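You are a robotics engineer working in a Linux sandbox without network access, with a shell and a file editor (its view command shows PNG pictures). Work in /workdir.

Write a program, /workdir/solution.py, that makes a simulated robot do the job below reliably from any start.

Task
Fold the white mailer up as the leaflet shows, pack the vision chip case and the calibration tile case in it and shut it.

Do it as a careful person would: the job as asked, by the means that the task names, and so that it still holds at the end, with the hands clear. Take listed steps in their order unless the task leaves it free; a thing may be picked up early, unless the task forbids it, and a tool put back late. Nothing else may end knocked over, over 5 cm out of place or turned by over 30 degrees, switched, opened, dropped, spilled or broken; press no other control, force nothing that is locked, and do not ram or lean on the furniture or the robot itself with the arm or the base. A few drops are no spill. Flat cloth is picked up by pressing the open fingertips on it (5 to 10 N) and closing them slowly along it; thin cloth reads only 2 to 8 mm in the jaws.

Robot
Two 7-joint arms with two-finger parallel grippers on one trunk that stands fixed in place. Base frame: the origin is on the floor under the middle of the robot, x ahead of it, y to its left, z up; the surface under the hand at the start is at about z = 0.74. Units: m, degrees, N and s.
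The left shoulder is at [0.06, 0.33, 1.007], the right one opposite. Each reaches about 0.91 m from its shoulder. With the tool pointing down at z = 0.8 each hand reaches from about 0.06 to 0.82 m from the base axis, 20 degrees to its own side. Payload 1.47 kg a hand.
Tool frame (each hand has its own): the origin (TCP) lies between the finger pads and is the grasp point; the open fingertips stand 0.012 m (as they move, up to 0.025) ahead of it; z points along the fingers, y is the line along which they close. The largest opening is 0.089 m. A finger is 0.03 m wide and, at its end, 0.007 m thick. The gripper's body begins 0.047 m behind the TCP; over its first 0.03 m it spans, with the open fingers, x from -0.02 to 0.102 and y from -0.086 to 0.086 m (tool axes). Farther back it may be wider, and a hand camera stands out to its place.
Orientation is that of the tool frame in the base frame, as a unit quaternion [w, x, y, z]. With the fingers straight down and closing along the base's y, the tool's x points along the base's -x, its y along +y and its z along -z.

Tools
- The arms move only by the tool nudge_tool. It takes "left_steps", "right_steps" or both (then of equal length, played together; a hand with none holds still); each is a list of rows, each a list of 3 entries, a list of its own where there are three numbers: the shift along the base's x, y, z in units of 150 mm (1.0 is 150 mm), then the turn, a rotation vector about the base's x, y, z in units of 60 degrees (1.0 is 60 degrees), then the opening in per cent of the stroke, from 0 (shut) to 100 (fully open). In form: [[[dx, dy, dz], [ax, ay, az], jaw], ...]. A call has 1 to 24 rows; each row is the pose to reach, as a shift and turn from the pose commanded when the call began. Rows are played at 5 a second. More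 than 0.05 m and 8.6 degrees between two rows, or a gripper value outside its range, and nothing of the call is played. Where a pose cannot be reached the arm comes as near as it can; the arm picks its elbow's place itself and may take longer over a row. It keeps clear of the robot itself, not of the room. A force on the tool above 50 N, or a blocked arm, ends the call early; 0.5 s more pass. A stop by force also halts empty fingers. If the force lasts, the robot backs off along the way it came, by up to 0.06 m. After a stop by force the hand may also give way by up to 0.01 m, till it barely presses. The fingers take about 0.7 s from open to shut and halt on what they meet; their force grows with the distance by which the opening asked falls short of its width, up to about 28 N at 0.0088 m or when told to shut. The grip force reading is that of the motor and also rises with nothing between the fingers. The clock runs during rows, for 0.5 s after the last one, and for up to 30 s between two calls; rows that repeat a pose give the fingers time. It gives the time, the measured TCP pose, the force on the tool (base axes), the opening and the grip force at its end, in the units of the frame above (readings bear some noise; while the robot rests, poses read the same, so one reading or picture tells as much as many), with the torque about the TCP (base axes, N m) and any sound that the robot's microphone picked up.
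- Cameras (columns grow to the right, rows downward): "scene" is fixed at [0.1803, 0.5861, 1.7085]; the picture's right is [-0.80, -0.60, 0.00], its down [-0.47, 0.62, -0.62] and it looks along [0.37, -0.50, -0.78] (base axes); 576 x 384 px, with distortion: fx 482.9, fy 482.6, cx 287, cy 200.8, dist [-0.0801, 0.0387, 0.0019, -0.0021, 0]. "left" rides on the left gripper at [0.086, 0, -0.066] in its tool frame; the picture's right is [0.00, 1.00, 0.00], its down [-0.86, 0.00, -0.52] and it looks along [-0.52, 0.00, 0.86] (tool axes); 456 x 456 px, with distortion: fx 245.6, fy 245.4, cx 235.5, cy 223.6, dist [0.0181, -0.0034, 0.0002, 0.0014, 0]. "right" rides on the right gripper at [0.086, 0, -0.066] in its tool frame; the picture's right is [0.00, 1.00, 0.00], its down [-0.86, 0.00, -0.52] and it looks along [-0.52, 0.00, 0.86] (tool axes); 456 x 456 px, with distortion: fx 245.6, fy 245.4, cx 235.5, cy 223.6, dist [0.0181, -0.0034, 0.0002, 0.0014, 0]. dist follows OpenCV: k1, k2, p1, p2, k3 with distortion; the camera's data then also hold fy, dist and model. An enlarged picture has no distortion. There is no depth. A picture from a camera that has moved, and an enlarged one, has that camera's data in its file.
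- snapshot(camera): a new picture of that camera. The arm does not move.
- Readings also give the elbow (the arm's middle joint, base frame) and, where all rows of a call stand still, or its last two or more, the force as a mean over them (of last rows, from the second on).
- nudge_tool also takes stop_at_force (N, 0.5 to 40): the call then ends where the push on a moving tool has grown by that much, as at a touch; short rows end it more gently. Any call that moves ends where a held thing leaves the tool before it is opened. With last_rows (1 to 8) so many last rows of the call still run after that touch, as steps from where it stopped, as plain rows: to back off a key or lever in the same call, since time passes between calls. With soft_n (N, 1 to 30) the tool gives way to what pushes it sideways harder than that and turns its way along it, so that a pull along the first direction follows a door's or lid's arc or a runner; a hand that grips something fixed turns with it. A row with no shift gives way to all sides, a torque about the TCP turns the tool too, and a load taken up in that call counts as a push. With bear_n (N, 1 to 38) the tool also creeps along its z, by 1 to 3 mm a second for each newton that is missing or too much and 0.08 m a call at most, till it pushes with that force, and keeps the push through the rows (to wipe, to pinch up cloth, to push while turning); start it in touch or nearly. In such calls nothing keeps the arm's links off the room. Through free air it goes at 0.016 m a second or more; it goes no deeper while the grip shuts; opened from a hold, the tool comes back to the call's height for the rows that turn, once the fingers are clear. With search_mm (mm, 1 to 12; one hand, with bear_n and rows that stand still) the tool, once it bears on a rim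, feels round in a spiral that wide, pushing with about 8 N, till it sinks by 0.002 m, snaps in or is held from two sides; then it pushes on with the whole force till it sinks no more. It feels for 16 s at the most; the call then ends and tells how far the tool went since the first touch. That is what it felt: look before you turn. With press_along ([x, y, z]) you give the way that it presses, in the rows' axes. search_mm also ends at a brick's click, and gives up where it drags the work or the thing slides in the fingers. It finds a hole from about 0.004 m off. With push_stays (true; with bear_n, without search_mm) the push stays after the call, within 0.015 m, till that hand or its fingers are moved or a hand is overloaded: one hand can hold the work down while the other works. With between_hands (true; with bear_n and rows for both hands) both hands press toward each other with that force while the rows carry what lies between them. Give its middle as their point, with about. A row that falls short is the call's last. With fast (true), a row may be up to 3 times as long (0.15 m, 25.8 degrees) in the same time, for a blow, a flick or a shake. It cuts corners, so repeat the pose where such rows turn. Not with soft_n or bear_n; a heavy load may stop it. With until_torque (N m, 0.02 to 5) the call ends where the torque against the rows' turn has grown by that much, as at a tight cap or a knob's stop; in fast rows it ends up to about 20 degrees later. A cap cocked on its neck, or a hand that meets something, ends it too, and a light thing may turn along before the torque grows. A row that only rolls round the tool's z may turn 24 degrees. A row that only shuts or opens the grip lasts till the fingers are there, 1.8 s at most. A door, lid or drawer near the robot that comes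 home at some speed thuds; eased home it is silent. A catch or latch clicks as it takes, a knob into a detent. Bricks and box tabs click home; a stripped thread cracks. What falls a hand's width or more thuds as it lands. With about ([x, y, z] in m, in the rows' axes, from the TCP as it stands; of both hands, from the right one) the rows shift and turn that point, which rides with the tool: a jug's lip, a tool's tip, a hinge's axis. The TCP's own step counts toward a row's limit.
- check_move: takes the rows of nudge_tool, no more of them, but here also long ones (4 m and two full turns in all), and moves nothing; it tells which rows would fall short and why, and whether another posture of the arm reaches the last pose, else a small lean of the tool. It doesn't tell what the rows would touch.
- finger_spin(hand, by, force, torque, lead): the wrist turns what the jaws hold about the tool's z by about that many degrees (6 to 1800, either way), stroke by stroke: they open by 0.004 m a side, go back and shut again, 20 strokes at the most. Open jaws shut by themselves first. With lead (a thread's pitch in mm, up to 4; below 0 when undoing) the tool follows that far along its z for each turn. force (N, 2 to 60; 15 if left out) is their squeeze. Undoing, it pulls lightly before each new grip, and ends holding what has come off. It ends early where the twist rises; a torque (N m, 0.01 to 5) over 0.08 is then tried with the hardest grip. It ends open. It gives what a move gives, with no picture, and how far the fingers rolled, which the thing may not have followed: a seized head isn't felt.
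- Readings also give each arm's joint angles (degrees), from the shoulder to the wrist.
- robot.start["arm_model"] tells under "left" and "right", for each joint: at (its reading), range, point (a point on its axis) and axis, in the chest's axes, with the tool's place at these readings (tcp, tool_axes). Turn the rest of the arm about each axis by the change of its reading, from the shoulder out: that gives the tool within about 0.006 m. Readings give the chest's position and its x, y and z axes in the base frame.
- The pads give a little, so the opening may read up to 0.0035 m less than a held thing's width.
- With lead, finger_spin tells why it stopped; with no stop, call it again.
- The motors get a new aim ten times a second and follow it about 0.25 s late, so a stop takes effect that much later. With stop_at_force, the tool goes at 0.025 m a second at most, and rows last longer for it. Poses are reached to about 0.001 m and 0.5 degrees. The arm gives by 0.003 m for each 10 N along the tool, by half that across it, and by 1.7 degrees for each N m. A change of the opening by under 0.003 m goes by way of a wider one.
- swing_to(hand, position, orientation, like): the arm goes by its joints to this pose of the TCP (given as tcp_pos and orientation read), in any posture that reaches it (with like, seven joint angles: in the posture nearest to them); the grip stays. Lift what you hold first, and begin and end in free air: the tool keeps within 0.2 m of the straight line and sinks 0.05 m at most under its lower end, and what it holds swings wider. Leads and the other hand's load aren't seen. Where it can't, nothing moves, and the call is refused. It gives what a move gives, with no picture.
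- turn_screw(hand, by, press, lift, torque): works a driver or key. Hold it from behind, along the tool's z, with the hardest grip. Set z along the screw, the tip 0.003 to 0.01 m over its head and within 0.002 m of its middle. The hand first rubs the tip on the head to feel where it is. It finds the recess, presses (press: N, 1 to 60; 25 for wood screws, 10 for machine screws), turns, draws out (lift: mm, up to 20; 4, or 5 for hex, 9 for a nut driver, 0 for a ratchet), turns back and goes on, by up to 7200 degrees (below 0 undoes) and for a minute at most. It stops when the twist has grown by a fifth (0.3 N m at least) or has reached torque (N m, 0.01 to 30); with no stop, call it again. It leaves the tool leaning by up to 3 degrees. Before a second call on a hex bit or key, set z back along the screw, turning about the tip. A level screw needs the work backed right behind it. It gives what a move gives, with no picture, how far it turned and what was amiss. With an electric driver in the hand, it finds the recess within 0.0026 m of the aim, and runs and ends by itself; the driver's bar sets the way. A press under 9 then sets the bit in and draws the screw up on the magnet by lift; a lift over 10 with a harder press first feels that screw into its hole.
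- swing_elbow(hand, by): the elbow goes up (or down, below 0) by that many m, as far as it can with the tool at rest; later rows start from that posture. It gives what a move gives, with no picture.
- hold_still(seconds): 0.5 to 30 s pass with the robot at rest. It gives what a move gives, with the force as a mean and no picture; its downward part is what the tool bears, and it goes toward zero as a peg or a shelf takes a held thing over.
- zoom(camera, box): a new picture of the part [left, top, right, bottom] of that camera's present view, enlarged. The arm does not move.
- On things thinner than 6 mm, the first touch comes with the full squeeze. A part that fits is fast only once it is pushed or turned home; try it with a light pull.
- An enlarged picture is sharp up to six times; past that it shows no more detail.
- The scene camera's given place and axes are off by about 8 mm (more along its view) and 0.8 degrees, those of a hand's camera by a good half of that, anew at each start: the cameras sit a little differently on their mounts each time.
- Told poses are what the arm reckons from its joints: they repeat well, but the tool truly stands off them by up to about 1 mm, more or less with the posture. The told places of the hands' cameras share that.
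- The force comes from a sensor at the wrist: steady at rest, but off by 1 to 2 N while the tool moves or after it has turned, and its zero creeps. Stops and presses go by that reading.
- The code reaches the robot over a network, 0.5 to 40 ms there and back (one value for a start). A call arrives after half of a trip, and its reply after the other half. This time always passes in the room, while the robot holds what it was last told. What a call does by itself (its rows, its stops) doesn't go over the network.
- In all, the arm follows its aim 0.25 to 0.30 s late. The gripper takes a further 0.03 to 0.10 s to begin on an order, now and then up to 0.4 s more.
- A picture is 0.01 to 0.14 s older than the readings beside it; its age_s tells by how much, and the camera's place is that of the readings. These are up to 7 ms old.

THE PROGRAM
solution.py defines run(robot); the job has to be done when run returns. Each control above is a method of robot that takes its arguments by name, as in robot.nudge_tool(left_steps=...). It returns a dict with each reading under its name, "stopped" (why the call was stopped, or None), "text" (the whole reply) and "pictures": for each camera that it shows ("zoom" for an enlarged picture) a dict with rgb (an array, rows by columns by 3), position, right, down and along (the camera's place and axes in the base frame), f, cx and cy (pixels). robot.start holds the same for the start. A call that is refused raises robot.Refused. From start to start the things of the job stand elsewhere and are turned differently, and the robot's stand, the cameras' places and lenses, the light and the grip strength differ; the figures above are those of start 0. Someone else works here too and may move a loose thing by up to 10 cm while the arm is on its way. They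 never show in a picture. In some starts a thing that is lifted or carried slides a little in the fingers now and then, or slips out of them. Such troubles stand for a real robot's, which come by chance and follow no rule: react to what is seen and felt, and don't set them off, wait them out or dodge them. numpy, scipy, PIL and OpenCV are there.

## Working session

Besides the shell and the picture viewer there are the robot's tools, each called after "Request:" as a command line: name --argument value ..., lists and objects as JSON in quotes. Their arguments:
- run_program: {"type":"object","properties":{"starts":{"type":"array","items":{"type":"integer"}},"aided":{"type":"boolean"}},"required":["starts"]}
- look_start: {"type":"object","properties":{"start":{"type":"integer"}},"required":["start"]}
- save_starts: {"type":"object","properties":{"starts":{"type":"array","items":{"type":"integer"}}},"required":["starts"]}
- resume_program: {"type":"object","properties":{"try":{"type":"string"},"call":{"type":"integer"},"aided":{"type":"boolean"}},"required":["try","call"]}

Start 0 reads:
clock: 0.0
left_tcp_pos: [0.3327, 0.6234, 1.0822]
left_orientation: [0.0, 0.0, 1.0, 0.0]
left_wrist_force: [0.0, 0.0, 0.0]
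left_ft_torque: [0.0, 0.0, 0.0]
left_grip_width: 0.0889
left_grip_force: 0.0
left_joint angles: [-55.7, -15.2, 7.4, 113.7, 2.0, 81.5, 131.1]
left_elbow: [0.051, 0.3039, 1.303]
right_tcp_pos: [0.4227, -0.1892, 1.0448]
right_orientation: [0.001, 0.001, 1.0, 0.0]
right_wrist_force: [0.0, 0.0, 0.0]
right_ft_torque: [0.0, 0.0, 0.0]
right_grip_width: 0.0889
right_grip_force: 0.1
right_joint angles: [82.4, -29.6, -48.9, 121.0, -22.2, 80.2, -138.5]
right_elbow: [0.0839, -0.4492, 1.2791]
chest position: [-0.0001, -0.0001, 1.0068]
chest axes: [[1.0, -0.0002, 0.0], [0.0002, 1.0, 0.0], [0.0, 0.0, 1.0]]
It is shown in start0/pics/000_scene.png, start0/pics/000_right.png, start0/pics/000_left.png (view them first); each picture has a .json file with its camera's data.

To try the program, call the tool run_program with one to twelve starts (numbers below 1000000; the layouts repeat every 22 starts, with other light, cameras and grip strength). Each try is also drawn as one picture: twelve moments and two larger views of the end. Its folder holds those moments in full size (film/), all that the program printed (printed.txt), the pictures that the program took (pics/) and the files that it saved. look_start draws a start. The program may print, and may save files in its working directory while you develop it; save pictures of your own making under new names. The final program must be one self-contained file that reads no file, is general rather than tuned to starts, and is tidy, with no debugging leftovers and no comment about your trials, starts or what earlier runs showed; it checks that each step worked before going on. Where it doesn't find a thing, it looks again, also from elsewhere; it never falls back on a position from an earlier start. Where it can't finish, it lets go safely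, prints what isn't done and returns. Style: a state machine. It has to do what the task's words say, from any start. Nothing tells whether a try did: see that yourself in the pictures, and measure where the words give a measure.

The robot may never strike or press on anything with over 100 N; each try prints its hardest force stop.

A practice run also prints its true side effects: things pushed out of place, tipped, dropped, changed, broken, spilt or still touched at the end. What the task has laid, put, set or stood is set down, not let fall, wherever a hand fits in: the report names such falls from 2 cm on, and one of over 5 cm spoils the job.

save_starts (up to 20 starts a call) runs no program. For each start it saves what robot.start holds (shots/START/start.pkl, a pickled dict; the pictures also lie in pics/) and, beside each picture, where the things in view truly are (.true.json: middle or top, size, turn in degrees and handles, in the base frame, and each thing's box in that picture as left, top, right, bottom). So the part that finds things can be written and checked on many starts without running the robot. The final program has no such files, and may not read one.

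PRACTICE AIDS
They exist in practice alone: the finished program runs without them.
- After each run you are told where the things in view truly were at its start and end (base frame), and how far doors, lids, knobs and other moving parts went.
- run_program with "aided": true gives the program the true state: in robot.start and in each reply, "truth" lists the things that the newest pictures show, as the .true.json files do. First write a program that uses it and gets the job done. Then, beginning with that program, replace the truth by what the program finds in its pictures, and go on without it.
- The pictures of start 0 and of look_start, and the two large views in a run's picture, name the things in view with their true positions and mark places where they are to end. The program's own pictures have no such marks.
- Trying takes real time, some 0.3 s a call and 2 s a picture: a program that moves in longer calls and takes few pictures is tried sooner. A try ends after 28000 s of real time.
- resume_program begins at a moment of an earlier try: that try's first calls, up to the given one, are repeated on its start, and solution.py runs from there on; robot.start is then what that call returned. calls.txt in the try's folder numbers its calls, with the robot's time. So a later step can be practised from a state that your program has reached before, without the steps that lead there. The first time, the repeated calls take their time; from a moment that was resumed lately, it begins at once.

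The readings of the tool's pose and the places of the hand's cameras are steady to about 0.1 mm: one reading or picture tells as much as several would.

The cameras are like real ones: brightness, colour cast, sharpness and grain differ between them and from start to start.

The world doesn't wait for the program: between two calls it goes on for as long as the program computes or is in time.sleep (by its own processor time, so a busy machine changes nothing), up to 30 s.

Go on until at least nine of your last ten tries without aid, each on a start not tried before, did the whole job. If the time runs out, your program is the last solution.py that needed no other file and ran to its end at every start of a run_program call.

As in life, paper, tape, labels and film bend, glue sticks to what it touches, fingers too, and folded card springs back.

```bash
cd /workdir; ls -laR . | head -50; cat start0/pics/*.json; nproc; free -g
```

```text
.:
total 16
drwxr-xr-x  4 agent agent 4096 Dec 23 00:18 .
drwxr-xr-x 22 root  root  4096 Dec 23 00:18 ..
drwxr-xr-x  2 agent agent 4096 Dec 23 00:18 pics
drwxr-xr-x  3 agent agent 4096 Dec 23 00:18 start0

./pics:
total 8
drwxr-xr-x 2 agent agent 4096 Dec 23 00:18 .
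drwxr-xr-x 4 agent agent 4096 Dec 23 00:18 ..

./start0:
total 12
drwxr-xr-x 3 agent agent 4096 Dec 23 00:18 .
drwxr-xr-x 4 agent agent 4096 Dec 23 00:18 ..
drwxr-xr-x 2 agent agent 4096 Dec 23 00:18 pics

./start0/pics:
total 820
drwxr-xr-x 2 agent agent   4096 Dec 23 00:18 .
drwxr-xr-x 3 agent agent   4096 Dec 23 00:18 ..
-rw-r--r-- 1 agent agent    269 Jan  1  1970 000_left.json
-rw-r--r-- 1 agent agent 204377 Jan  1  1970 000_left.png
-rw-r--r-- 1 agent agent    275 Jan  1  1970 000_right.json
-rw-r--r-- 1 agent agent 317761 Jan  1  1970 000_right.png
-rw-r--r-- 1 agent agent    274 Jan  1  1970 000_scene.json
-rw-r--r-- 1 agent agent 291877 Jan  1  1970 000_scene.png
{"position": [0.2464, 0.6228, 1.1486], "right": [0.0017, 1.0, 0.0011], "down": [0.8561, -0.002, 0.5168], "along": [0.5168, 0.0, -0.8561], "f": 245.6, "cx": 235.5, "cy": 223.6, "fy": 245.4, "dist": [0.0181, -0.0034, 0.0002, 0.0014, 0], "model": "radial", "age_s": 0.041}{"position": [0.3376, -0.1885, 1.1121], "right": [0.0039, 1.0, 0.0014], "down": [0.8555, -0.0041, 0.5179], "along": [0.5179, -0.0009, -0.8555], "f": 245.6, "cx": 235.5, "cy": 223.6, "fy": 245.4, "dist": [0.0181, -0.0034, 0.0002, 0.0014, 0], "model": "radial", "age_s": 0.049}{"position": [0.1803, 0.5861, 1.7085], "right": [-0.7992, -0.601, 0.0], "down": [-0.47, 0.625, -0.6232], "along": [0.3746, -0.4981, -0.7821], "f": 482.9, "cx": 287.0, "cy": 200.8, "fy": 482.6, "dist": [-0.0801, 0.0387, 0.0019, -0.0021, 0], "model": "radial", "age_s": 0.063}2
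               total        used        free      shared  buff/cache   available
Mem:               3           0           3           0           0           3
Swap:              0           0           0
```

View /workdir/start0/pics/000_scene.png

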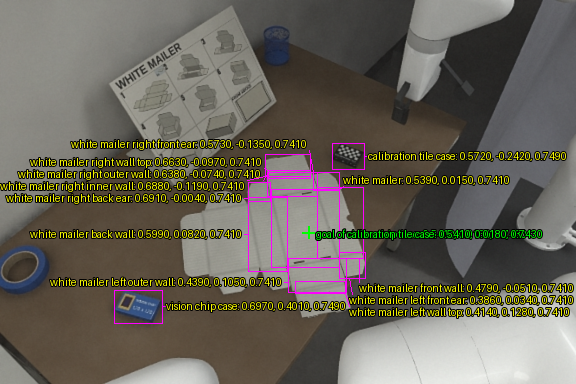

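View /workdir/start0/pics/000_right.png

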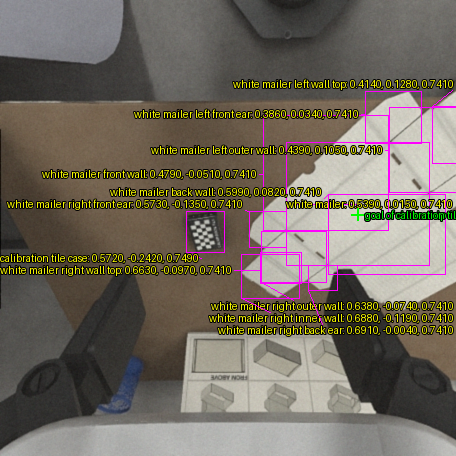

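View /workdir/start0/pics/000_left.png

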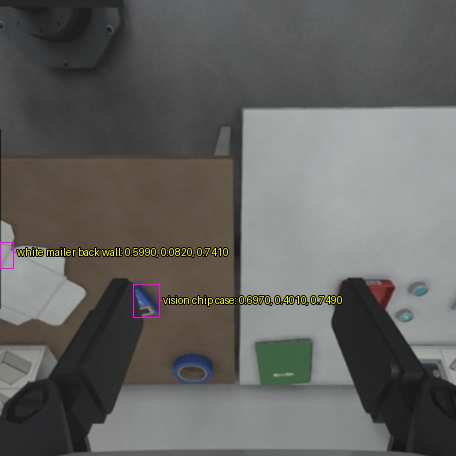

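Request:
save_starts --starts '[0,1,2,3,4,5,6,7,8,9,10,11,12,13,14,15,16,17,18,19]'

```text
shots/0: start.pkl, pics/000_scene.true.json, pics/000_right.true.json, pics/000_left.true.json
shots/1: start.pkl, pics/000_scene.true.json, pics/000_right.true.json, pics/000_left.true.json
shots/2: start.pkl, pics/000_scene.true.json, pics/000_right.true.json, pics/000_left.true.json
shots/3: start.pkl, pics/000_scene.true.json, pics/000_right.true.json, pics/000_left.true.json
shots/4: start.pkl, pics/000_scene.true.json, pics/000_right.true.json, pics/000_left.true.json
shots/5: start.pkl, pics/000_scene.true.json, pics/000_right.true.json, pics/000_left.true.json
shots/6: start.pkl, pics/000_scene.true.json, pics/000_right.true.json, pics/000_left.true.json
shots/7: start.pkl, pics/000_scene.true.json, pics/000_right.true.json, pics/000_left.true.json
shots/8: start.pkl, pics/000_scene.true.json, pics/000_right.true.json, pics/000_left.true.json
shots/9: start.pkl, pics/000_scene.true.json, pics/000_right.true.json, pics/000_left.true.json
shots/10: start.pkl, pics/000_scene.true.json, pics/000_right.true.json, pics/000_left.true.json
shots/11: start.pkl, pics/000_scene.true.json, pics/000_right.true.json, pics/000_left.true.json
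shots/12: start.pkl, pics/000_scene.true.json, pics/000_right.true.json, pics/000_left.true.json
shots/13: start.pkl, pics/000_scene.true.json, pics/000_right.true.json, pics/000_left.true.json
shots/14: start.pkl, pics/000_scene.true.json, pics/000_right.true.json, pics/000_left.true.json
shots/15: start.pkl, pics/000_scene.true.json, pics/000_right.true.json, pics/000_left.true.json
shots/16: start.pkl, pics/000_scene.true.json, pics/000_right.true.json, pics/000_left.true.json
shots/17: start.pkl, pics/000_scene.true.json, pics/000_right.true.json, pics/000_left.true.json
shots/18: start.pkl, pics/000_scene.true.json, pics/000_right.true.json, pics/000_left.true.json
shots/19: start.pkl, pics/000_scene.true.json, pics/000_right.true.json, pics/000_left.true.json
```

```bash
cd /workdir; ls -R shots | head -40; cat shots/0/pics/*scene*.true.json; python3 -c "
import pickle
d=pickle.load(open('shots/0/start.pkl','rb'))
for k,v in d.items():
    if k!='pictures': print(k,v)
print({k:{kk:(vv if kk!='rgb' else vv.shape) for kk,vv in v.items()} for k,v in d['pictures'].items()})
"
```

```text
shots:
0
1
10
11
12
13
14
15
16
17
18
19
2
3
4
5
6
7
8
9

shots/0:
pics
start.pkl

shots/0/pics:
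000_left.json
000_left.png
000_left.true.json
000_right.json
000_right.png
000_right.true.json
000_scene.json
000_scene.png
000_scene.true.json

shots/1:
pics
start.pkl
{"time_s": 0.0, "things": [{"name": "white mailer", "centre": [0.539, 0.015, 0.741], "size": [0.206, 0.118, 0.003], "yaw": -42.0, "tilt": 0, "foot_top_z": [0.74, 0.743], "box": [271, 189, 339, 267]}, {"name": "vision chip case", "centre": [0.697, 0.401, 0.749], "size": [0.085, 0.048, 0.018], "yaw": -159.0, "tilt": 0, "foot_top_z": [0.74, 0.758], "box": [114, 290, 162, 323]}, {"name": "white mailer inside", "top": [0.541, 0.018, 0.743], "size": [0.162, 0.091], "yaw": -42.0}, {"name": "calibration tile case", "centre": [0.572, -0.242, 0.749], "size": [0.07, 0.052, 0.018], "yaw": -171.0, "tilt": 0, "foot_top_z": [0.74, 0.758], "box": [332, 143, 364, 169]}, {"name": "white mailer front wall", "centre": [0.479, -0.051, 0.741], "moves": "turns", "axis": [-0.74, 0.67, 0.0], "pivot": [0.499, -0.029, 0.741], "now": 0.0, "shut_open": [90.0, 0.0], "box": [317, 187, 363, 258]}, {"name": "white mailer right front ear", "centre": [0.573, -0.135, 0.741], "handles": [[0.591, -0.146, 0.741]], "moves": "turns", "axis": [-0.67, -0.74, 0.0], "pivot": [0.552, -0.119, 0.741], "now": -0.0, "shut_open": [90.0, 0.0], "box": [313, 172, 339, 190]}, {"name": "white mailer left front ear", "centre": [0.386, 0.034, 0.741], "handles": [[0.373, 0.051, 0.741]], "moves": "turns", "axis": [0.67, 0.74, 0.0], "pivot": [0.404, 0.015, 0.741], "now": -0.0, "shut_open": [90.0, 0.0], "box": [339, 252, 365, 278]}, {"name": "white mailer right outer wall", "centre": [0.638, -0.074, 0.741], "moves": "turns", "axis": [-0.67, -0.74, 0.0], "pivot": [0.615, -0.054, 0.741], "now": -0.0, "shut_open": [90.0, 0.0], "box": [267, 172, 317, 196]}, {"name": "white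 mailer right wall top", "centre": [0.663, -0.097, 0.741], "moves": "turns", "axis": [-0.67, -0.74, 0.0], "pivot": [0.661, -0.095, 0.741], "now": 0.0, "shut_open": [90.0, 0.0], "box": [268, 170, 310, 178]}, {"name": "white mailer right inner wall", "centre": [0.688, -0.119, 0.741], "handles": [[0.705, -0.134, 0.741]], "moves": "turns", "axis": [-0.67, -0.74, 0.0], "pivot": [0.666, -0.099, 0.741], "now": 0.0, "shut_open": [90.0, 0.0], "box": [265, 154, 310, 176]}, {"name": "white mailer left outer wall", "centre": [0.439, 0.105, 0.741], "moves": "turns", "axis": [0.67, 0.74, 0.0], "pivot": [0.462, 0.084, 0.741], "now": -0.0, "shut_open": [90.0, 0.0], "box": [288, 258, 346, 292]}, {"name": "white mailer left wall top", "centre": [0.414, 0.128, 0.741], "moves": "turns", "axis": [0.67, 0.74, 0.0], "pivot": [0.417, 0.125, 0.741], "now": -0.0, "shut_open": [90.0, 0.0], "box": [295, 281, 345, 293]}, {"name": "white mailer back wall", "centre": [0.599, 0.082, 0.741], "moves": "turns", "axis": [0.74, -0.67, 0.0], "pivot": [0.578, 0.059, 0.741], "now": -0.0, "shut_open": [90.0, 0.0], "box": [248, 197, 287, 271]}, {"name": "white mailer right back ear", "centre": [0.691, -0.004, 0.741], "handles": [[0.704, -0.02, 0.741]], "moves": "turns", "axis": [-0.67, -0.74, 0.0], "pivot": [0.673, 0.015, 0.741], "now": 0.0, "shut_open": [90.0, 0.0], "box": [248, 182, 270, 201]}]}stopped None
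text clock: 0.0
left_tcp_pos: [0.3327, 0.6234, 1.0822]
left_orientation: [0.0, 0.0, 1.0, 0.0]
left_wrist_force: [0.0, 0.0, 0.0]
left_ft_torque: [0.0, 0.0, 0.0]
left_grip_width: 0.0889
left_grip_force: 0.0
left_joint angles: [-55.7, -15.2, 7.4, 113.7, 2.0, 81.5, 131.1]
left_elbow: [0.051, 0.3039, 1.303]
right_tcp_pos: [0.4227, -0.1892, 1.0448]
right_orientation: [0.001, 0.001, 1.0, 0.0]
right_wrist_force: [0.0, 0.0, 0.0]
right_ft_torque: [0.0, 0.0, 0.0]
right_grip_width: 0.0889
right_grip_force: 0.1
right_joint angles: [82.4, -29.6, -48.9, 121.0, -22.2, 80.2, -138.5]
right_elbow: [0.0839, -0.4492, 1.2791]
chest position: [-0.0001, -0.0001, 1.0068]
chest axes: [[1.0, -0.0002, 0.0], [0.0002, 1.0, 0.0], [0.0, 0.0, 1.0]]
clock 0.0
left_tcp_pos [0.3327, 0.6234, 1.0822]
left_orientation [0.0, 0.0, 1.0, 0.0]
left_wrist_force [0.0, 0.0, 0.0]
left_ft_torque [0.0, 0.0, 0.0]
left_grip_width 0.0889
left_grip_force 0.0
left_joint angles [-55.7, -15.2, 7.4, 113.7, 2.0, 81.5, 131.1]
left_elbow [0.051, 0.3039, 1.303]
right_tcp_pos [0.4227, -0.1892, 1.0448]
right_orientation [0.001, 0.001, 1.0, 0.0]
right_wrist_force [0.0, 0.0, 0.0]
right_ft_torque [0.0, 0.0, 0.0]
right_grip_width 0.0889
right_grip_force 0.1
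right_joint angles [82.4, -29.6, -48.9, 121.0, -22.2, 80.2, -138.5]
right_elbow [0.0839, -0.4492, 1.2791]
chest position [-0.0001, -0.0001, 1.0068]
chest axes [[1.0, -0.0002, 0.0], [0.0002, 1.0, 0.0], [0.0, 0.0, 1.0]]
arm_model {'left': {'at': [-55.73, -15.25, 7.37, 113.68, 1.96, 81.45, 131.1], 'range': [[-175.0, 175.0], [-116.0, 118.0], [-175.0, 175.0], [-3.0, 181.0], [-175.0, 175.0], [-95.0, 178.0], [-175.0, 175.0]], 'point': [[0.06, 0.33, 0.0], [0.06, 0.33, 0.0], [0.0166, 0.2663, 0.2827], [0.0505, 0.3041, 0.2964], [0.2826, 0.5662, 0.322], [0.2826, 0.5662, 0.322], [0.3326, 0.6235, 0.225]], 'axis': [[0.0, 0.0, -1.0], [-0.8264, 0.5631, 0.0], [0.1481, 0.2173, -0.9648], [-0.7499, 0.6607, 0.0337], [-0.65, -0.7453, 0.1487], [-0.7536, 0.6573, -0.0001], [0.0, 0.0001, 1.0]], 'slides': [False, False, False, False, False, False, False], 'tcp': [0.3326, 0.6235, 0.0752], 'tool_axes': [[-1.0, 0.0, 0.0], [0.0, 1.0, -0.0001], [0.0, -0.0001, -1.0]]}, 'right': {'at': [82.35, -29.56, -48.88, 120.96, -22.17, 80.2, -138.47], 'range': [[-175.0, 175.0], [-116.0, 118.0], [-175.0, 175.0], [-3.0, 181.0], [-175.0, 175.0], [-95.0, 178.0], [-175.0, 175.0]], 'point': [[0.06, -0.33, 0.0], [0.06, -0.33, 0.0], [0.0408, -0.4732, 0.2549], [0.084, -0.4487, 0.2719], [0.3656, -0.2394, 0.2847], [0.3656, -0.2394, 0.2847], [0.4227, -0.1891, 0.1877]], 'axis': [[0.0, 0.0, 1.0], [-0.9911, 0.133, 0.0], [-0.0656, -0.4889, 0.8699], [-0.5647, 0.7369, 0.3716], [0.7392, 0.6518, -0.1693], [-0.6614, 0.75, -0.0004], [0.001, 0.0003, -1.0]], 'slides': [False, False, False, False, False, False, False], 'tcp': [0.4228, -0.189, 0.0379], 'tool_axes': [[-1.0, 0.0022, -0.001], [0.0022, 1.0, 0.0003], [0.001, 0.0003, -1.0]]}}
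{'scene': {'position': array([0.1803, 0.5861, 1.7085]), 'right': array([-0.7992, -0.601 ,  0.    ]), 'down': array([-0.47  ,  0.625 , -0.6232]), 'along': array([ 0.3746, -0.4981, -0.7821]), 'f': 482.9, 'cx': 287.0, 'cy': 200.8, 'fy': 482.6, 'dist': array([-0.0801,  0.0387,  0.0019, -0.0021,  0.    ]), 'model': 'radial', 'age_s': 0.063, 'rgb': (384, 576, 3)}, 'right': {'position': array([ 0.3376, -0.1885,  1.1121]), 'right': array([0.0039, 1.    , 0.0014]), 'down': array([ 0.8555, -0.0041,  0.5179]), 'along': array([ 0.5179, -0.0009, -0.8555]), 'f': 245.6, 'cx': 235.5, 'cy': 223.6, 'fy': 245.4, 'dist': array([ 0.0181, -0.0034,  0.0002,  0.0014,  0.    ]), 'model': 'radial', 'age_s': 0.049, 'rgb': (456, 456, 3)}, 'left': {'position': array([0.2464, 0.6228, 1.1486]), 'right': array([0.0017, 1.    , 0.0011]), 'down': array([ 0.8561, -0.002 ,  0.5168]), 'along': array([ 0.5168,  0.    , -0.8561]), 'f': 245.6, 'cx': 235.5, 'cy': 223.6, 'fy': 245.4, 'dist': array([ 0.0181, -0.0034,  0.0002,  0.0014,  0.    ]), 'model': 'radial', 'age_s': 0.041, 'rgb': (456, 456, 3)}}
```

```bash
cd /workdir; mkdir -p dev view; python3 -c "
import pickle,json,numpy as np,cv2
from PIL import Image
names={}
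for s in range(20):
    T={}
    for c in ['scene','left','right']:
        for t in json.load(open(f'shots/{s}/pics/000_{c}.true.json'))['things']: T[t['name']]=t
    d=pickle.load(open(f'shots/{s}/start.pkl','rb'))
    print(s,d['left_tcp_pos'],d['right_tcp_pos'],d['chest position'],d['pictures']['scene']['position'])
    for n,t in T.items():
        names[n]=t
        if 'moves' not in t: print('   ',n,t.get('centre',t.get('top')),t.get('size'),t.get('yaw'))
print(list(names))
for k in range(0,20,10):
    ims=[pickle.load(open(f'shots/{s}/start.pkl','rb'))['pictures']['scene']['rgb'] for s in range(k,k+10)]
    ims+= [ims[0]*0]*2
    Image.fromarray(np.vstack([np.hstack(ims[i:i+3]) for i in range(0,12,3)])).save(f'view/scenes{k}.png')
"
```

```text
0 [0.3327, 0.6234, 1.0822] [0.4227, -0.1892, 1.0448] [-0.0001, -0.0001, 1.0068] [0.1803 0.5861 1.7085]
    white mailer [0.539, 0.015, 0.741] [0.206, 0.118, 0.003] -42.0
    vision chip case [0.697, 0.401, 0.749] [0.085, 0.048, 0.018] -159.0
    white mailer inside [0.541, 0.018, 0.743] [0.162, 0.091] -42.0
    calibration tile case [0.572, -0.242, 0.749] [0.07, 0.052, 0.018] -171.0
1 [0.363, 0.2875, 1.0817] [0.4446, -0.1291, 1.0167] [0.0, 0.0, 1.007] [0.4879 0.7369 1.4583]
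    white mailer [0.48, 0.093, 0.741] [0.206, 0.118, 0.003] -74.0
    vision chip case [0.533, 0.376, 0.749] [0.085, 0.048, 0.018] -141.0
    white mailer inside [0.484, 0.094, 0.743] [0.162, 0.091] -74.0
    calibration tile case [0.644, -0.192, 0.749] [0.07, 0.052, 0.018] 48.0
2 [0.4511, 0.256, 1.021] [0.431, -0.1685, 1.0169] [-0.0001, -0.0001, 1.007] [-0.0895 -0.7091  2.2499]
    white mailer [0.432, 0.032, 0.741] [0.206, 0.118, 0.003] -91.0
    vision chip case [0.533, 0.439, 0.749] [0.085, 0.048, 0.018] -28.0
    white mailer inside [0.436, 0.032, 0.743] [0.162, 0.091] -91.0
    calibration tile case [0.56, -0.304, 0.749] [0.07, 0.052, 0.018] -4.0
3 [0.4517, 0.2853, 1.0011] [0.4604, -0.6563, 1.0211] [0.0, -0.0, 1.0071] [-0.0206  1.0027  1.5693]
    white mailer [0.518, 0.012, 0.741] [0.206, 0.118, 0.003] -127.0
    vision chip case [0.559, 0.454, 0.749] [0.085, 0.048, 0.018] -43.0
    white mailer inside [0.521, 0.01, 0.743] [0.162, 0.091] -127.0
    calibration tile case [0.685, -0.303, 0.749] [0.07, 0.052, 0.018] -137.0
4 [0.4548, 0.6621, 1.0812] [0.4198, -0.1951, 1.0699] [0.0, -0.0001, 1.007] [0.3035 0.657  1.7128]
    white mailer [0.562, -0.059, 0.741] [0.206, 0.118, 0.003] 9.0
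    vision chip case [0.659, 0.304, 0.749] [0.085, 0.048, 0.018] 66.0
    white mailer inside [0.562, -0.055, 0.743] [0.162, 0.091] 9.0
    calibration tile case [0.663, -0.278, 0.749] [0.07, 0.052, 0.018] -133.0
    scrap tray [0.68, 0.815, 0.751] [0.11, 0.09, 0.022] -90.0
5 [0.4318, 0.1664, 1.0215] [0.477, -0.2295, 0.9762] [0.0, 0.0, 1.007] [ 0.2536 -0.4194  1.6107]
    white mailer [0.464, -0.024, 0.741] [0.206, 0.118, 0.003] -66.0
    vision chip case [0.493, 0.294, 0.749] [0.085, 0.048, 0.018] -170.0
    white mailer inside [0.467, -0.023, 0.743] [0.162, 0.091] -66.0
    calibration tile case [0.675, -0.269, 0.749] [0.07, 0.052, 0.018] -24.0
6 [0.3777, 0.5739, 1.0736] [0.3853, -0.2565, 1.072] [-0.0002, 0.0, 1.0069] [0.227  0.7626 2.0282]
    white mailer [0.555, -0.059, 0.741] [0.206, 0.118, 0.003] -124.0
    vision chip case [0.651, 0.286, 0.749] [0.085, 0.048, 0.018] 0.0
    white mailer inside [0.559, -0.061, 0.743] [0.162, 0.091] -124.0
    calibration tile case [0.66, -0.389, 0.749] [0.07, 0.052, 0.018] 47.0
7 [0.4467, 0.1213, 1.0453] [0.2552, -0.5498, 1.0221] [0.0, 0.0001, 1.007] [0.1016 0.6045 1.4826]
    white mailer [0.6, -0.083, 0.741] [0.206, 0.118, 0.003] -47.0
    vision chip case [0.606, 0.328, 0.749] [0.085, 0.048, 0.018] 108.0
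    white mailer inside [0.602, -0.08, 0.743] [0.162, 0.091] -47.0
    calibration tile case [0.661, -0.372, 0.749] [0.07, 0.052, 0.018] 113.0
8 [0.4465, 0.292, 0.9939] [0.435, -0.1582, 1.0636] [0.0002, -0.0, 1.0068] [0.2417 1.0851 2.1131]
    white mailer [0.57, 0.041, 0.741] [0.206, 0.118, 0.003] -92.0
    vision chip case [0.654, 0.415, 0.749] [0.085, 0.048, 0.018] 53.0
    white mailer inside [0.574, 0.041, 0.743] [0.162, 0.091] -92.0
    calibration tile case [0.701, -0.238, 0.749] [0.07, 0.052, 0.018] 135.0
9 [0.3863, 0.2547, 1.0824] [0.4289, -0.1733, 1.08] [-0.0002, -0.0, 1.0069] [-0.3492  1.507   2.2339]
    white mailer [0.618, 0.037, 0.741] [0.206, 0.118, 0.003] 43.0
    vision chip case [0.512, 0.427, 0.749] [0.085, 0.048, 0.018] 19.0
    white mailer inside [0.615, 0.04, 0.743] [0.162, 0.091] 43.0
    calibration tile case [0.596, -0.229, 0.749] [0.07, 0.052, 0.018] 63.0
10 [0.4468, 0.1185, 1.0133] [0.4094, -0.2159, 1.0547] [0.0001, -0.0001, 1.0069] [0.4744 0.7241 1.3333]
    white mailer [0.594, -0.097, 0.741] [0.206, 0.118, 0.003] 55.0
    vision chip case [0.522, 0.223, 0.749] [0.085, 0.048, 0.018] -39.0
    white mailer inside [0.59, -0.095, 0.743] [0.162, 0.091] 55.0
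    calibration tile case [0.685, -0.291, 0.749] [0.07, 0.052, 0.018] 24.0
11 [0.3511, 0.605, 1.0061] [0.2756, -0.5288, 0.9979] [-0.0, -0.0001, 1.0072] [0.2462 0.6965 1.7159]
    white mailer [0.538, -0.006, 0.741] [0.206, 0.118, 0.003] -96.0
    vision chip case [0.767, 0.266, 0.749] [0.085, 0.048, 0.018] 128.0
    white mailer inside [0.542, -0.006, 0.743] [0.162, 0.091] -96.0
    calibration tile case [0.755, -0.229, 0.749] [0.07, 0.052, 0.018] -97.0
12 [0.4508, 0.2246, 1.0575] [0.2785, -0.5258, 1.0538] [-0.0001, 0.0001, 1.007] [0.0032 1.2292 1.8069]
    white mailer [0.563, 0.063, 0.741] [0.206, 0.118, 0.003] -139.0
    vision chip case [0.475, 0.256, 0.749] [0.085, 0.048, 0.018] -148.0
    white mailer inside [0.565, 0.06, 0.743] [0.162, 0.091] -139.0
    calibration tile case [0.646, -0.391, 0.749] [0.07, 0.052, 0.018] 97.0
13 [0.4893, 0.6164, 1.015] [0.414, -0.2068, 1.0281] [-0.0001, 0.0002, 1.0071] [0.1958 0.1197 1.9431]
    white mailer [0.614, -0.094, 0.741] [0.206, 0.118, 0.003] 119.0
    vision chip case [0.743, 0.283, 0.749] [0.085, 0.048, 0.018] -111.0
    white mailer inside [0.61, -0.096, 0.743] [0.162, 0.091] 119.0
    calibration tile case [0.454, -0.493, 0.749] [0.07, 0.052, 0.018] -24.0
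    scrap tray [0.68, 0.815, 0.751] [0.11, 0.09, 0.022] -90.0
14 [0.4506, 0.1045, 1.0246] [0.4949, -0.3416, 0.9893] [0.0002, 0.0002, 1.0068] [-0.0397  0.801   1.5835]
    white mailer [0.563, -0.053, 0.741] [0.206, 0.118, 0.003] -112.0
    vision chip case [0.557, 0.271, 0.749] [0.085, 0.048, 0.018] 80.0
    white mailer inside [0.567, -0.054, 0.743] [0.162, 0.091] -112.0
    calibration tile case [0.505, -0.504, 0.749] [0.07, 0.052, 0.018] -131.0
15 [0.3493, 0.6069, 1.0644] [0.4263, -0.1823, 1.0225] [-0.0, 0.0001, 1.0071] [0.4251 0.8966 1.5185]
    white mailer [0.44, 0.018, 0.741] [0.206, 0.118, 0.003] -93.0
    vision chip case [0.693, 0.212, 0.749] [0.085, 0.048, 0.018] -129.0
    white mailer inside [0.444, 0.017, 0.743] [0.162, 0.091] -93.0
    calibration tile case [0.658, -0.23, 0.749] [0.07, 0.052, 0.018] -127.0
16 [0.581, 0.2682, 0.9756] [0.5323, -0.2283, 0.9914] [-0.0001, 0.0, 1.007] [ 0.4847 -0.2453  1.7175]
    white mailer [0.594, 0.0, 0.741] [0.206, 0.118, 0.003] -50.0
    vision chip case [0.604, 0.282, 0.749] [0.085, 0.048, 0.018] 180.0
    white mailer inside [0.597, 0.002, 0.743] [0.162, 0.091] -50.0
    calibration tile case [0.663, -0.325, 0.749] [0.07, 0.052, 0.018] 34.0
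17 [0.536, 0.3406, 0.9769] [0.438, -0.1488, 1.0621] [-0.0001, 0.0001, 1.0068] [ 0.1736 -0.6182  1.3508]
    white mailer [0.57, 0.06, 0.741] [0.206, 0.118, 0.003] 27.0
    vision chip case [0.688, 0.327, 0.749] [0.085, 0.048, 0.018] -137.0
    white mailer inside [0.569, 0.063, 0.743] [0.162, 0.091] 27.0
    calibration tile case [0.595, -0.288, 0.749] [0.07, 0.052, 0.018] 28.0
18 [0.417, 0.202, 1.0523] [0.2748, -0.5303, 1.0791] [-0.0001, -0.0001, 1.0069] [0.3214 0.7422 1.4736]
    white mailer [0.666, -0.004, 0.741] [0.206, 0.118, 0.003] 129.0
    vision chip case [0.657, 0.337, 0.749] [0.085, 0.048, 0.018] -90.0
    white mailer inside [0.663, -0.007, 0.743] [0.162, 0.091] 129.0
    calibration tile case [0.827, -0.324, 0.749] [0.07, 0.052, 0.018] 167.0
19 [0.3687, 0.1314, 1.0801] [0.5576, -0.2766, 1.0003] [0.0002, -0.0001, 1.0068] [0.0935 0.7695 1.777 ]
    white mailer [0.571, -0.064, 0.741] [0.206, 0.118, 0.003] 35.0
    vision chip case [0.55, 0.365, 0.749] [0.085, 0.048, 0.018] 10.0
    white mailer inside [0.569, -0.061, 0.743] [0.162, 0.091] 35.0
    calibration tile case [0.568, -0.34, 0.749] [0.07, 0.052, 0.018] -119.0
['white mailer', 'vision chip case', 'white mailer inside', 'calibration tile case', 'white mailer front wall', 'white mailer right front ear', 'white mailer left front ear', 'white mailer right outer wall', 'white mailer right wall top', 'white mailer right inner wall', 'white mailer left outer wall', 'white mailer left wall top', 'white mailer back wall', 'white mailer right back ear', 'white mailer left inner wall', 'white mailer left back ear', 'white mailer right lid wing', 'white mailer left lid wing', 'scrap tray', 'white mailer lid', 'white mailer tuck flap']
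```

View /workdir/view/scenes0.png

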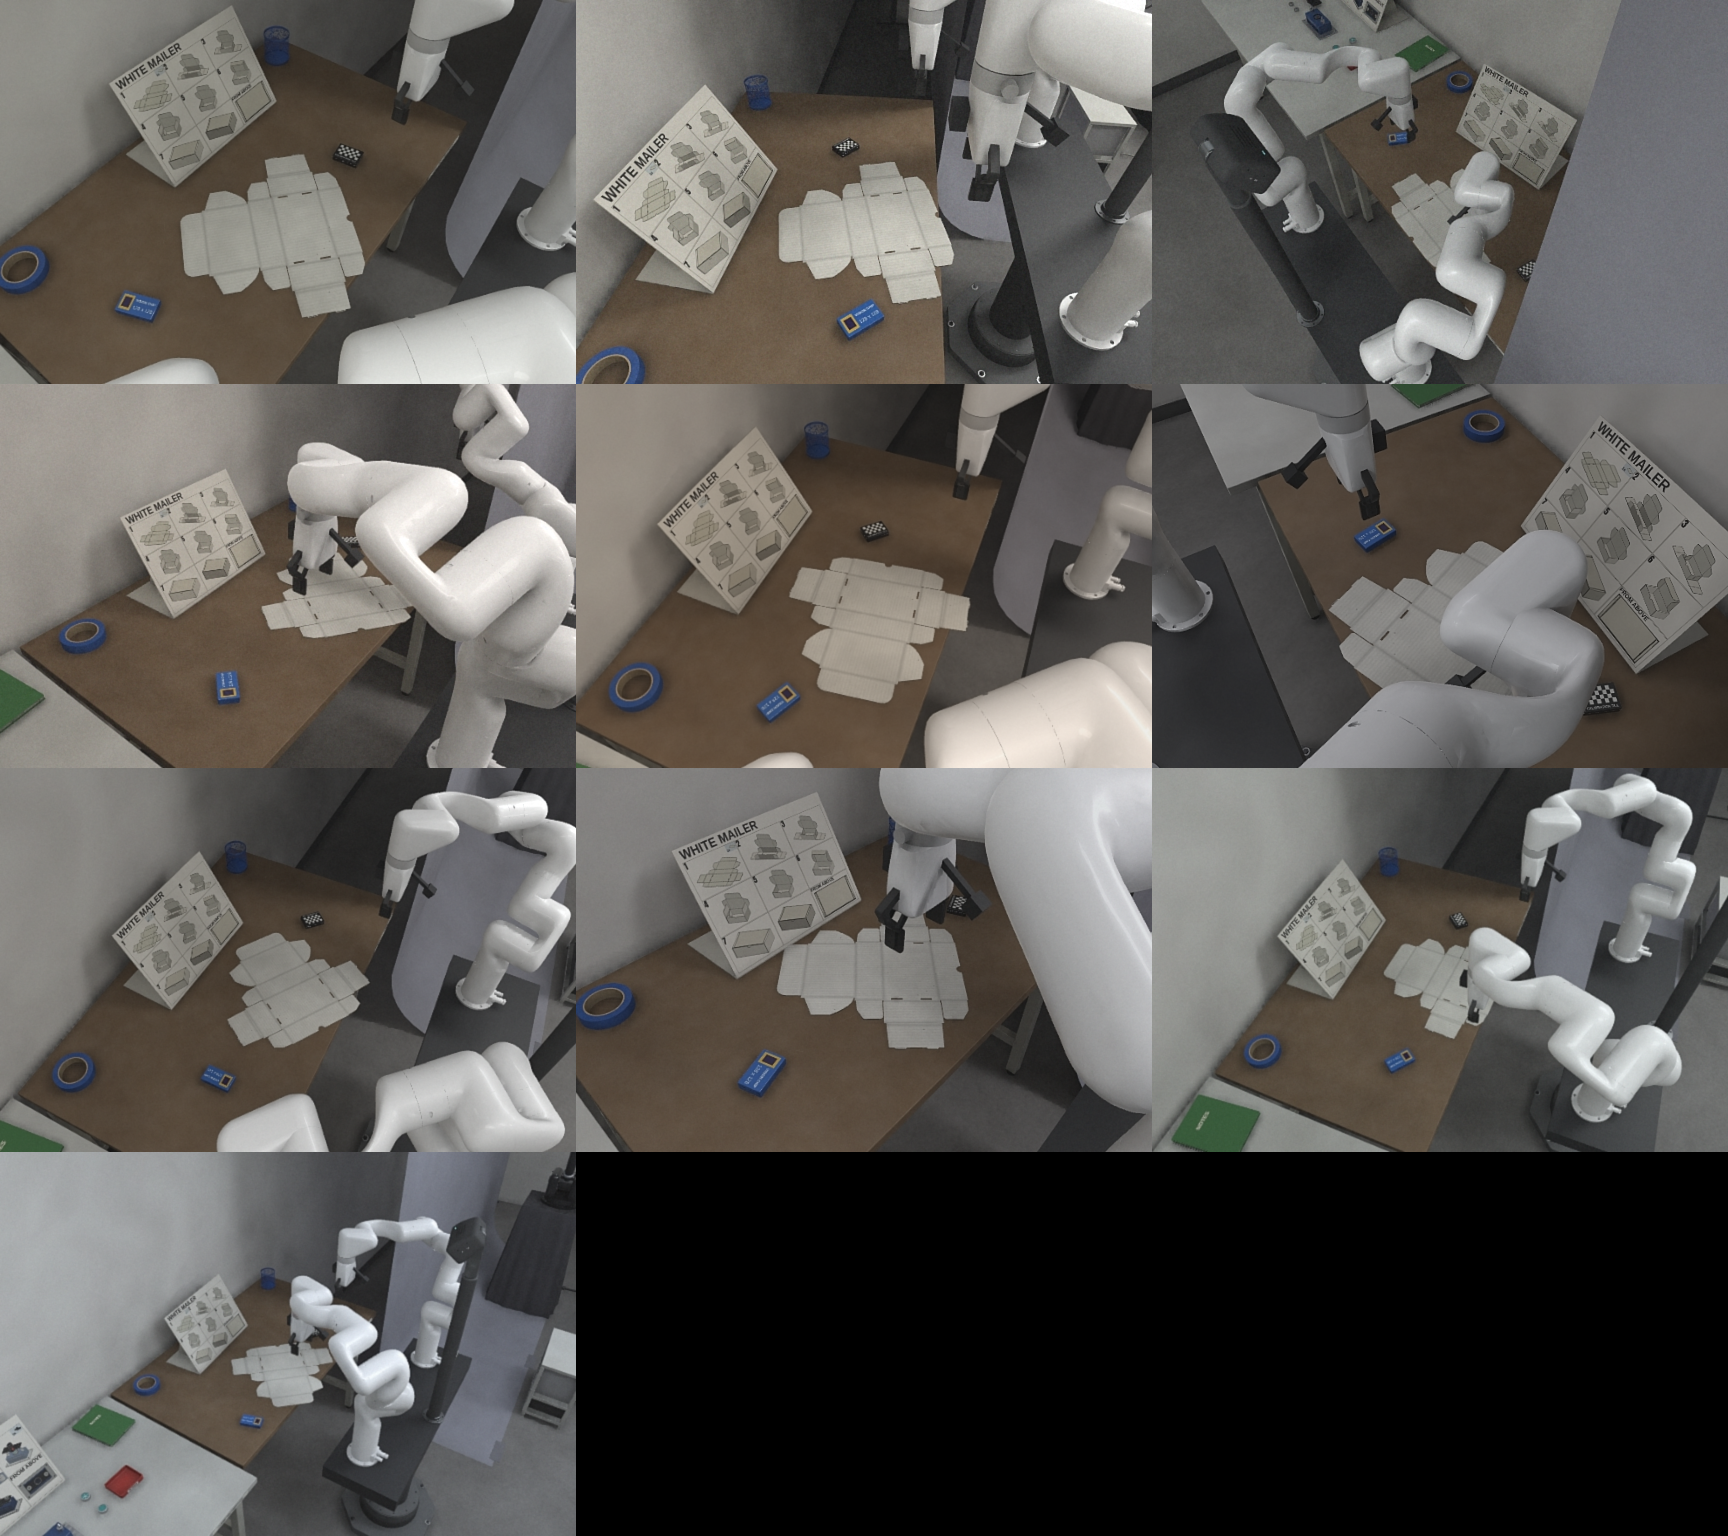

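View /workdir/view/scenes10.png

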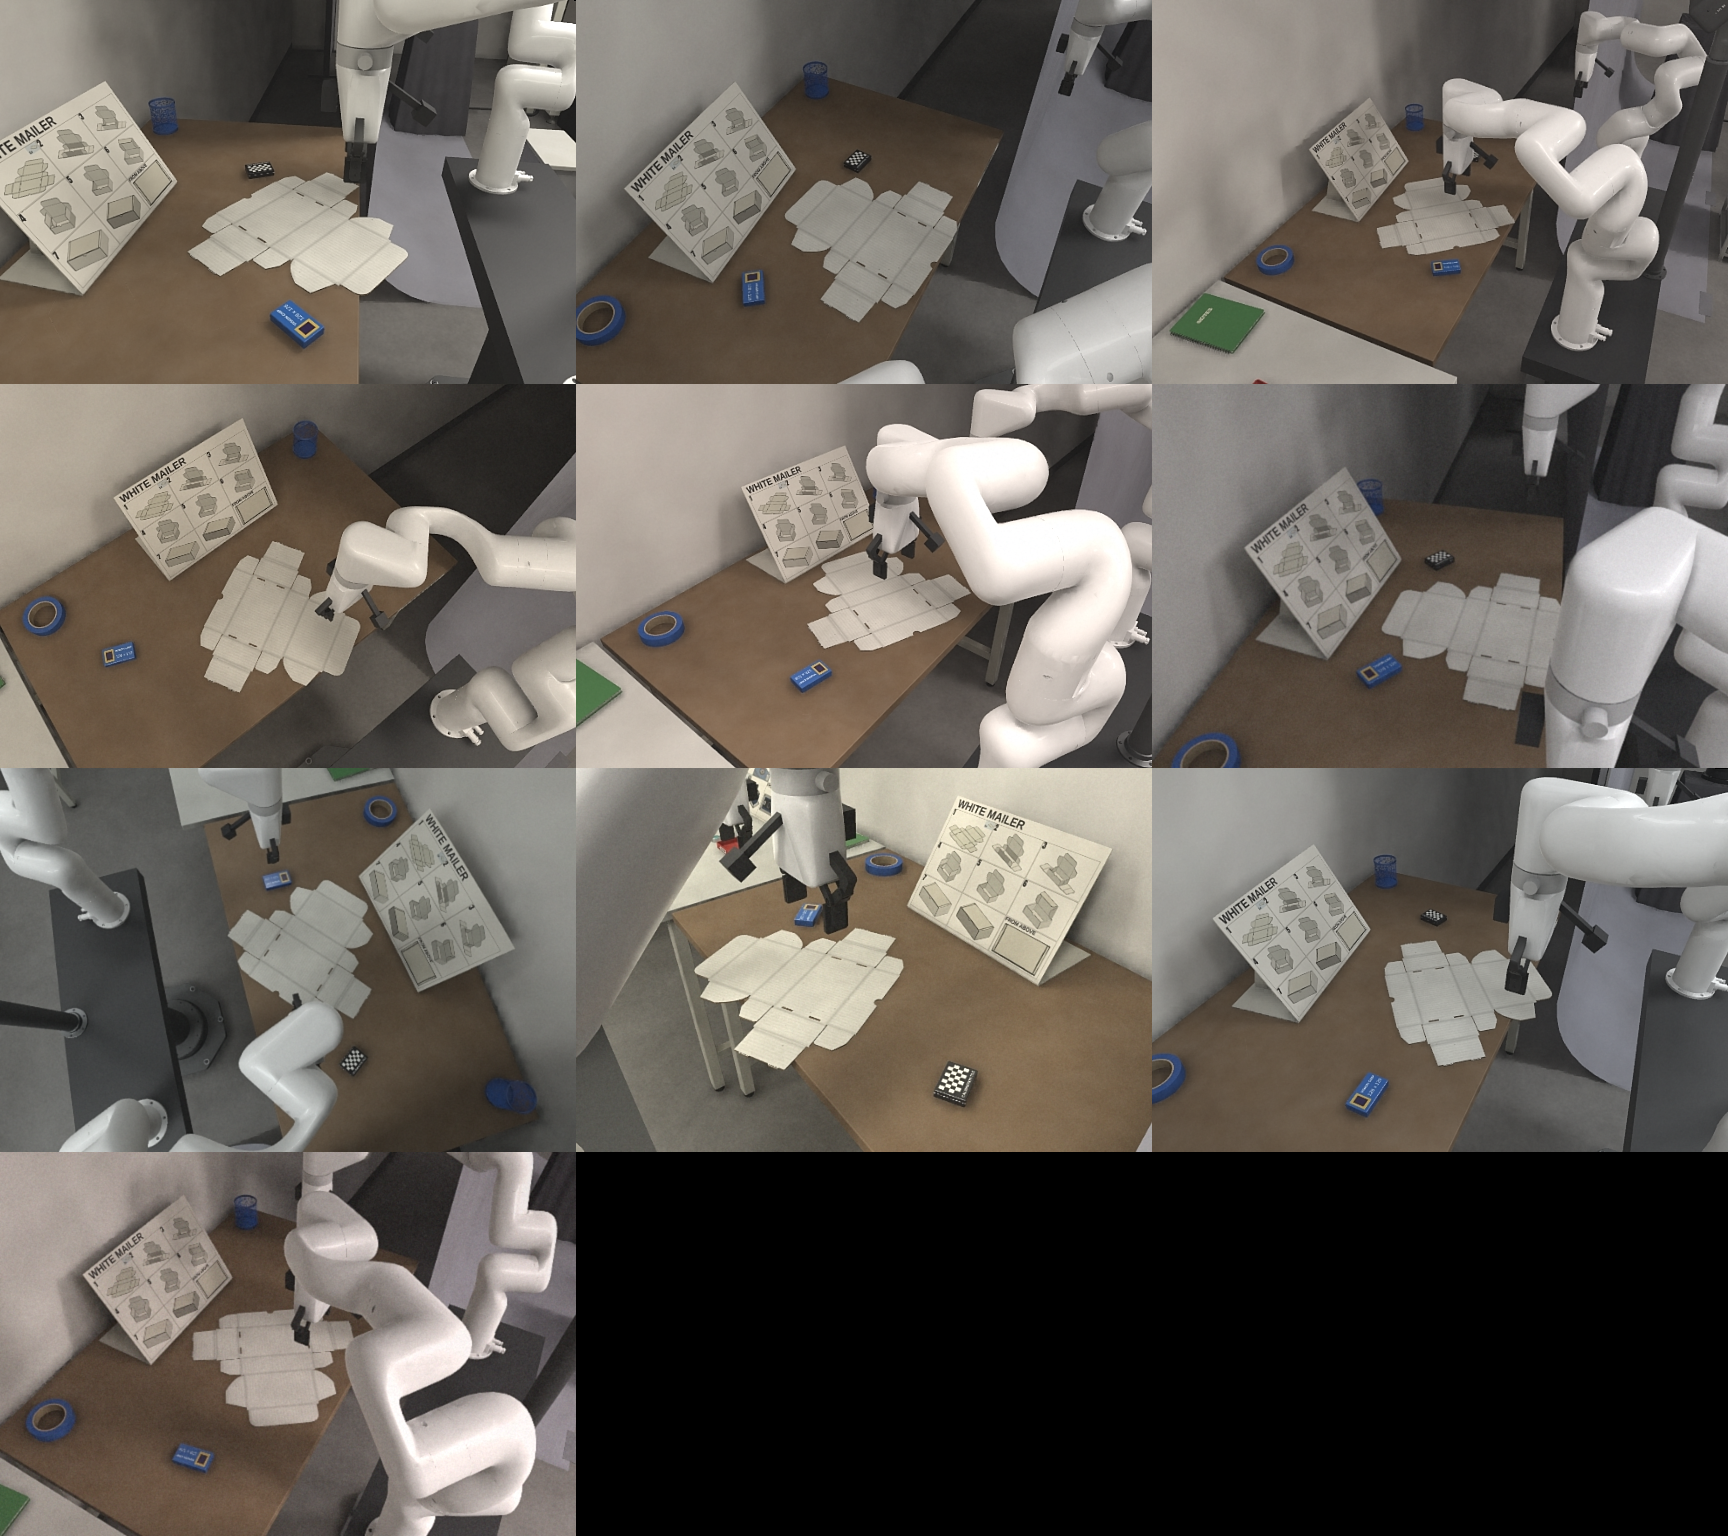

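```bash
cd /workdir; python3 -c "
import json,numpy as np
from collections import defaultdict
A=defaultdict(list)
for s in range(20):
    T={}
    for c in ['scene','left','right']:
        for t in json.load(open(f'shots/{s}/pics/000_{c}.true.json'))['things']: T[t['name']]=t
    m=T['white mailer'];c=np.array(m['centre']);y=np.radians(m['yaw'])
    R=np.array([[np.cos(y),np.sin(y),0],[-np.sin(y),np.cos(y),0],[0,0,1]])
    for n,t in T.items():
        if 'moves' in t:
            h=t.get('handles',[t['centre']])[0]
            A[n].append(np.r_[R@(t['centre']-c)*1000,R@(t['pivot']-c)*1000,R@(h-c)*1000,R@t['axis'],t['shut_open'],t['now']])
np.set_printoptions(precision=1,suppress=True,linewidth=200)
for n,a in A.items(): print(n[13:].ljust(18),len(a),np.mean(a,0),np.min(a,0)[-1],np.max(a,0)[-1])
"; python3 -c "import mujoco" ; pip list 2>/dev/null; which gcc g++ cc clang
cat > solution.py <<'E'
import numpy as np, pickle
from PIL import Image
from scipy.spatial.transform import Rotation as Rot
def quat(R):
    q=Rot.from_matrix(R).as_quat(); return [float(q[3]),float(q[0]),float(q[1]),float(q[2])]
D=np.diag([-1.,1,-1])
def run(robot):
    print(robot.start.keys(), [m for m in dir(robot) if not m.startswith('_')])
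    R=Rot.from_euler('y',-20,degrees=True).as_matrix()@D
    r=robot.swing_to(hand='right',position=[0.72,-0.02,1.05],orientation=quat(R)); print(r['text'])
    r=robot.snapshot(camera='right'); print(r['text'])
    for b in ([80,100,240,260],[230,100,390,260],[80,200,240,360],[230,200,390,360]):
        r=robot.zoom(camera='right',box=b)
    print(r['text'])
    R=Rot.from_euler('y',25,degrees=True).as_matrix()@D
    r=robot.swing_to(hand='right',position=[0.66,0.04,1.05],orientation=quat(R)); print(r['text'])
    r=robot.snapshot(camera='right')
    r=robot.nudge_tool(right_steps=[[[0,0,-0.1],[0,0,0],0]]*3); print(r['text'], r.keys(), r['pictures'].keys(), r.get('truth'))
    r=robot.check_move(right_steps=[[[3,0,-0.1],[0,0,0],0]]*3); print(r)
E
```

```text
front wall         14 [ -0.1 -89.4   0.   -0.1 -59.1   0.   -0.1 -89.4   0.   -1.    0.    0.   90.    0.    0. ] 0.0 0.0
right front ear    14 [126.  -88.3   0.   99.7 -90.4   0.  146.8 -84.6   0.   -0.   -1.    0.   90.    0.    0. ] -0.0 -0.0
left front ear     15 [-126.3  -87.9    0.  -100.2  -90.     0.  -147.2  -83.9    0.     0.     1.     0.    90.     0.     0. ] -0.0 -0.0
right outer wall   14 [134.   -0.1   0.  103.2  -0.1   0.  134.   -0.1   0.   -0.   -1.    0.   90.    0.    0. ] -0.0 -0.0
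right wall top     13 [167.8  -0.3   0.  164.4  -0.3   0.  167.8  -0.3   0.   -0.   -1.    0.   90.    0.    0. ] 0.0 0.0
right inner wall   11 [201.   -0.3   0.  171.   -0.3   0.  223.4  -0.2   0.   -0.   -1.    0.   90.    0.    0. ] 0.0 0.0
left outer wall    17 [-134.1    0.3    0.  -103.4    0.1    0.  -134.1    0.3    0.     0.     1.     0.    90.     0.     0. ] -0.0 -0.0
left wall top      16 [-168.     0.4    0.  -164.3    0.4    0.  -168.     0.4    0.     0.     1.     0.    90.     0.     0. ] 0.0 0.0
back wall          16 [ 0.  89.7  0.   0.1 59.   0.   0.  89.7  0.   1.  -0.   0.  90.   0.   0. ] -0.0 -0.0
right back ear     14 [126.3  88.    0.  100.   90.1   0.  146.9  84.1   0.   -0.   -1.    0.   90.    0.    0. ] 0.0 0.0
left inner wall    14 [-201.1    0.4    0.  -171.1    0.4    0.  -223.4    0.3    0.     0.     1.     0.    90.     0.     0. ] 0.0 0.0
left back ear      14 [-126.    88.6    0.   -99.9   90.3    0.  -146.9   84.5    0.     0.     1.     0.    90.     0.     0. ] 0.0 0.0
right lid wing     10 [114.7 178.4   0.   92.3 175.8   0.  136.3 190.4   0.   -0.   -1.    0.   90.    0.    0. ] 0.0 0.0
left lid wing      10 [-114.3  178.5    0.   -91.9  176.     0.  -135.9  190.9    0.     0.     1.     0.    90.     0.     0. ] 0.0 0.0
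lid                8 [  0.2 177.2   0.    0.2 119.9   0.    0.2 177.2   0.    1.   -0.    0.   90.    0.    0. ] -0.0 -0.0
tuck flap          6 [  0.6 261.9   0.    0.5 234.9   0.    0.8 280.8   0.    1.   -0.    0.   90.    0.    0. ] -0.0 -0.0
which: no gcc in (/usr/local/sbin:/usr/local/bin:/usr/sbin:/usr/bin:/sbin:/bin)
which: no g++ in (/usr/local/sbin:/usr/local/bin:/usr/sbin:/usr/bin:/sbin:/bin)
which: no cc in (/usr/local/sbin:/usr/local/bin:/usr/sbin:/usr/bin:/sbin:/bin)
which: no clang in (/usr/local/sbin:/usr/local/bin:/usr/sbin:/usr/bin:/sbin:/bin)
```

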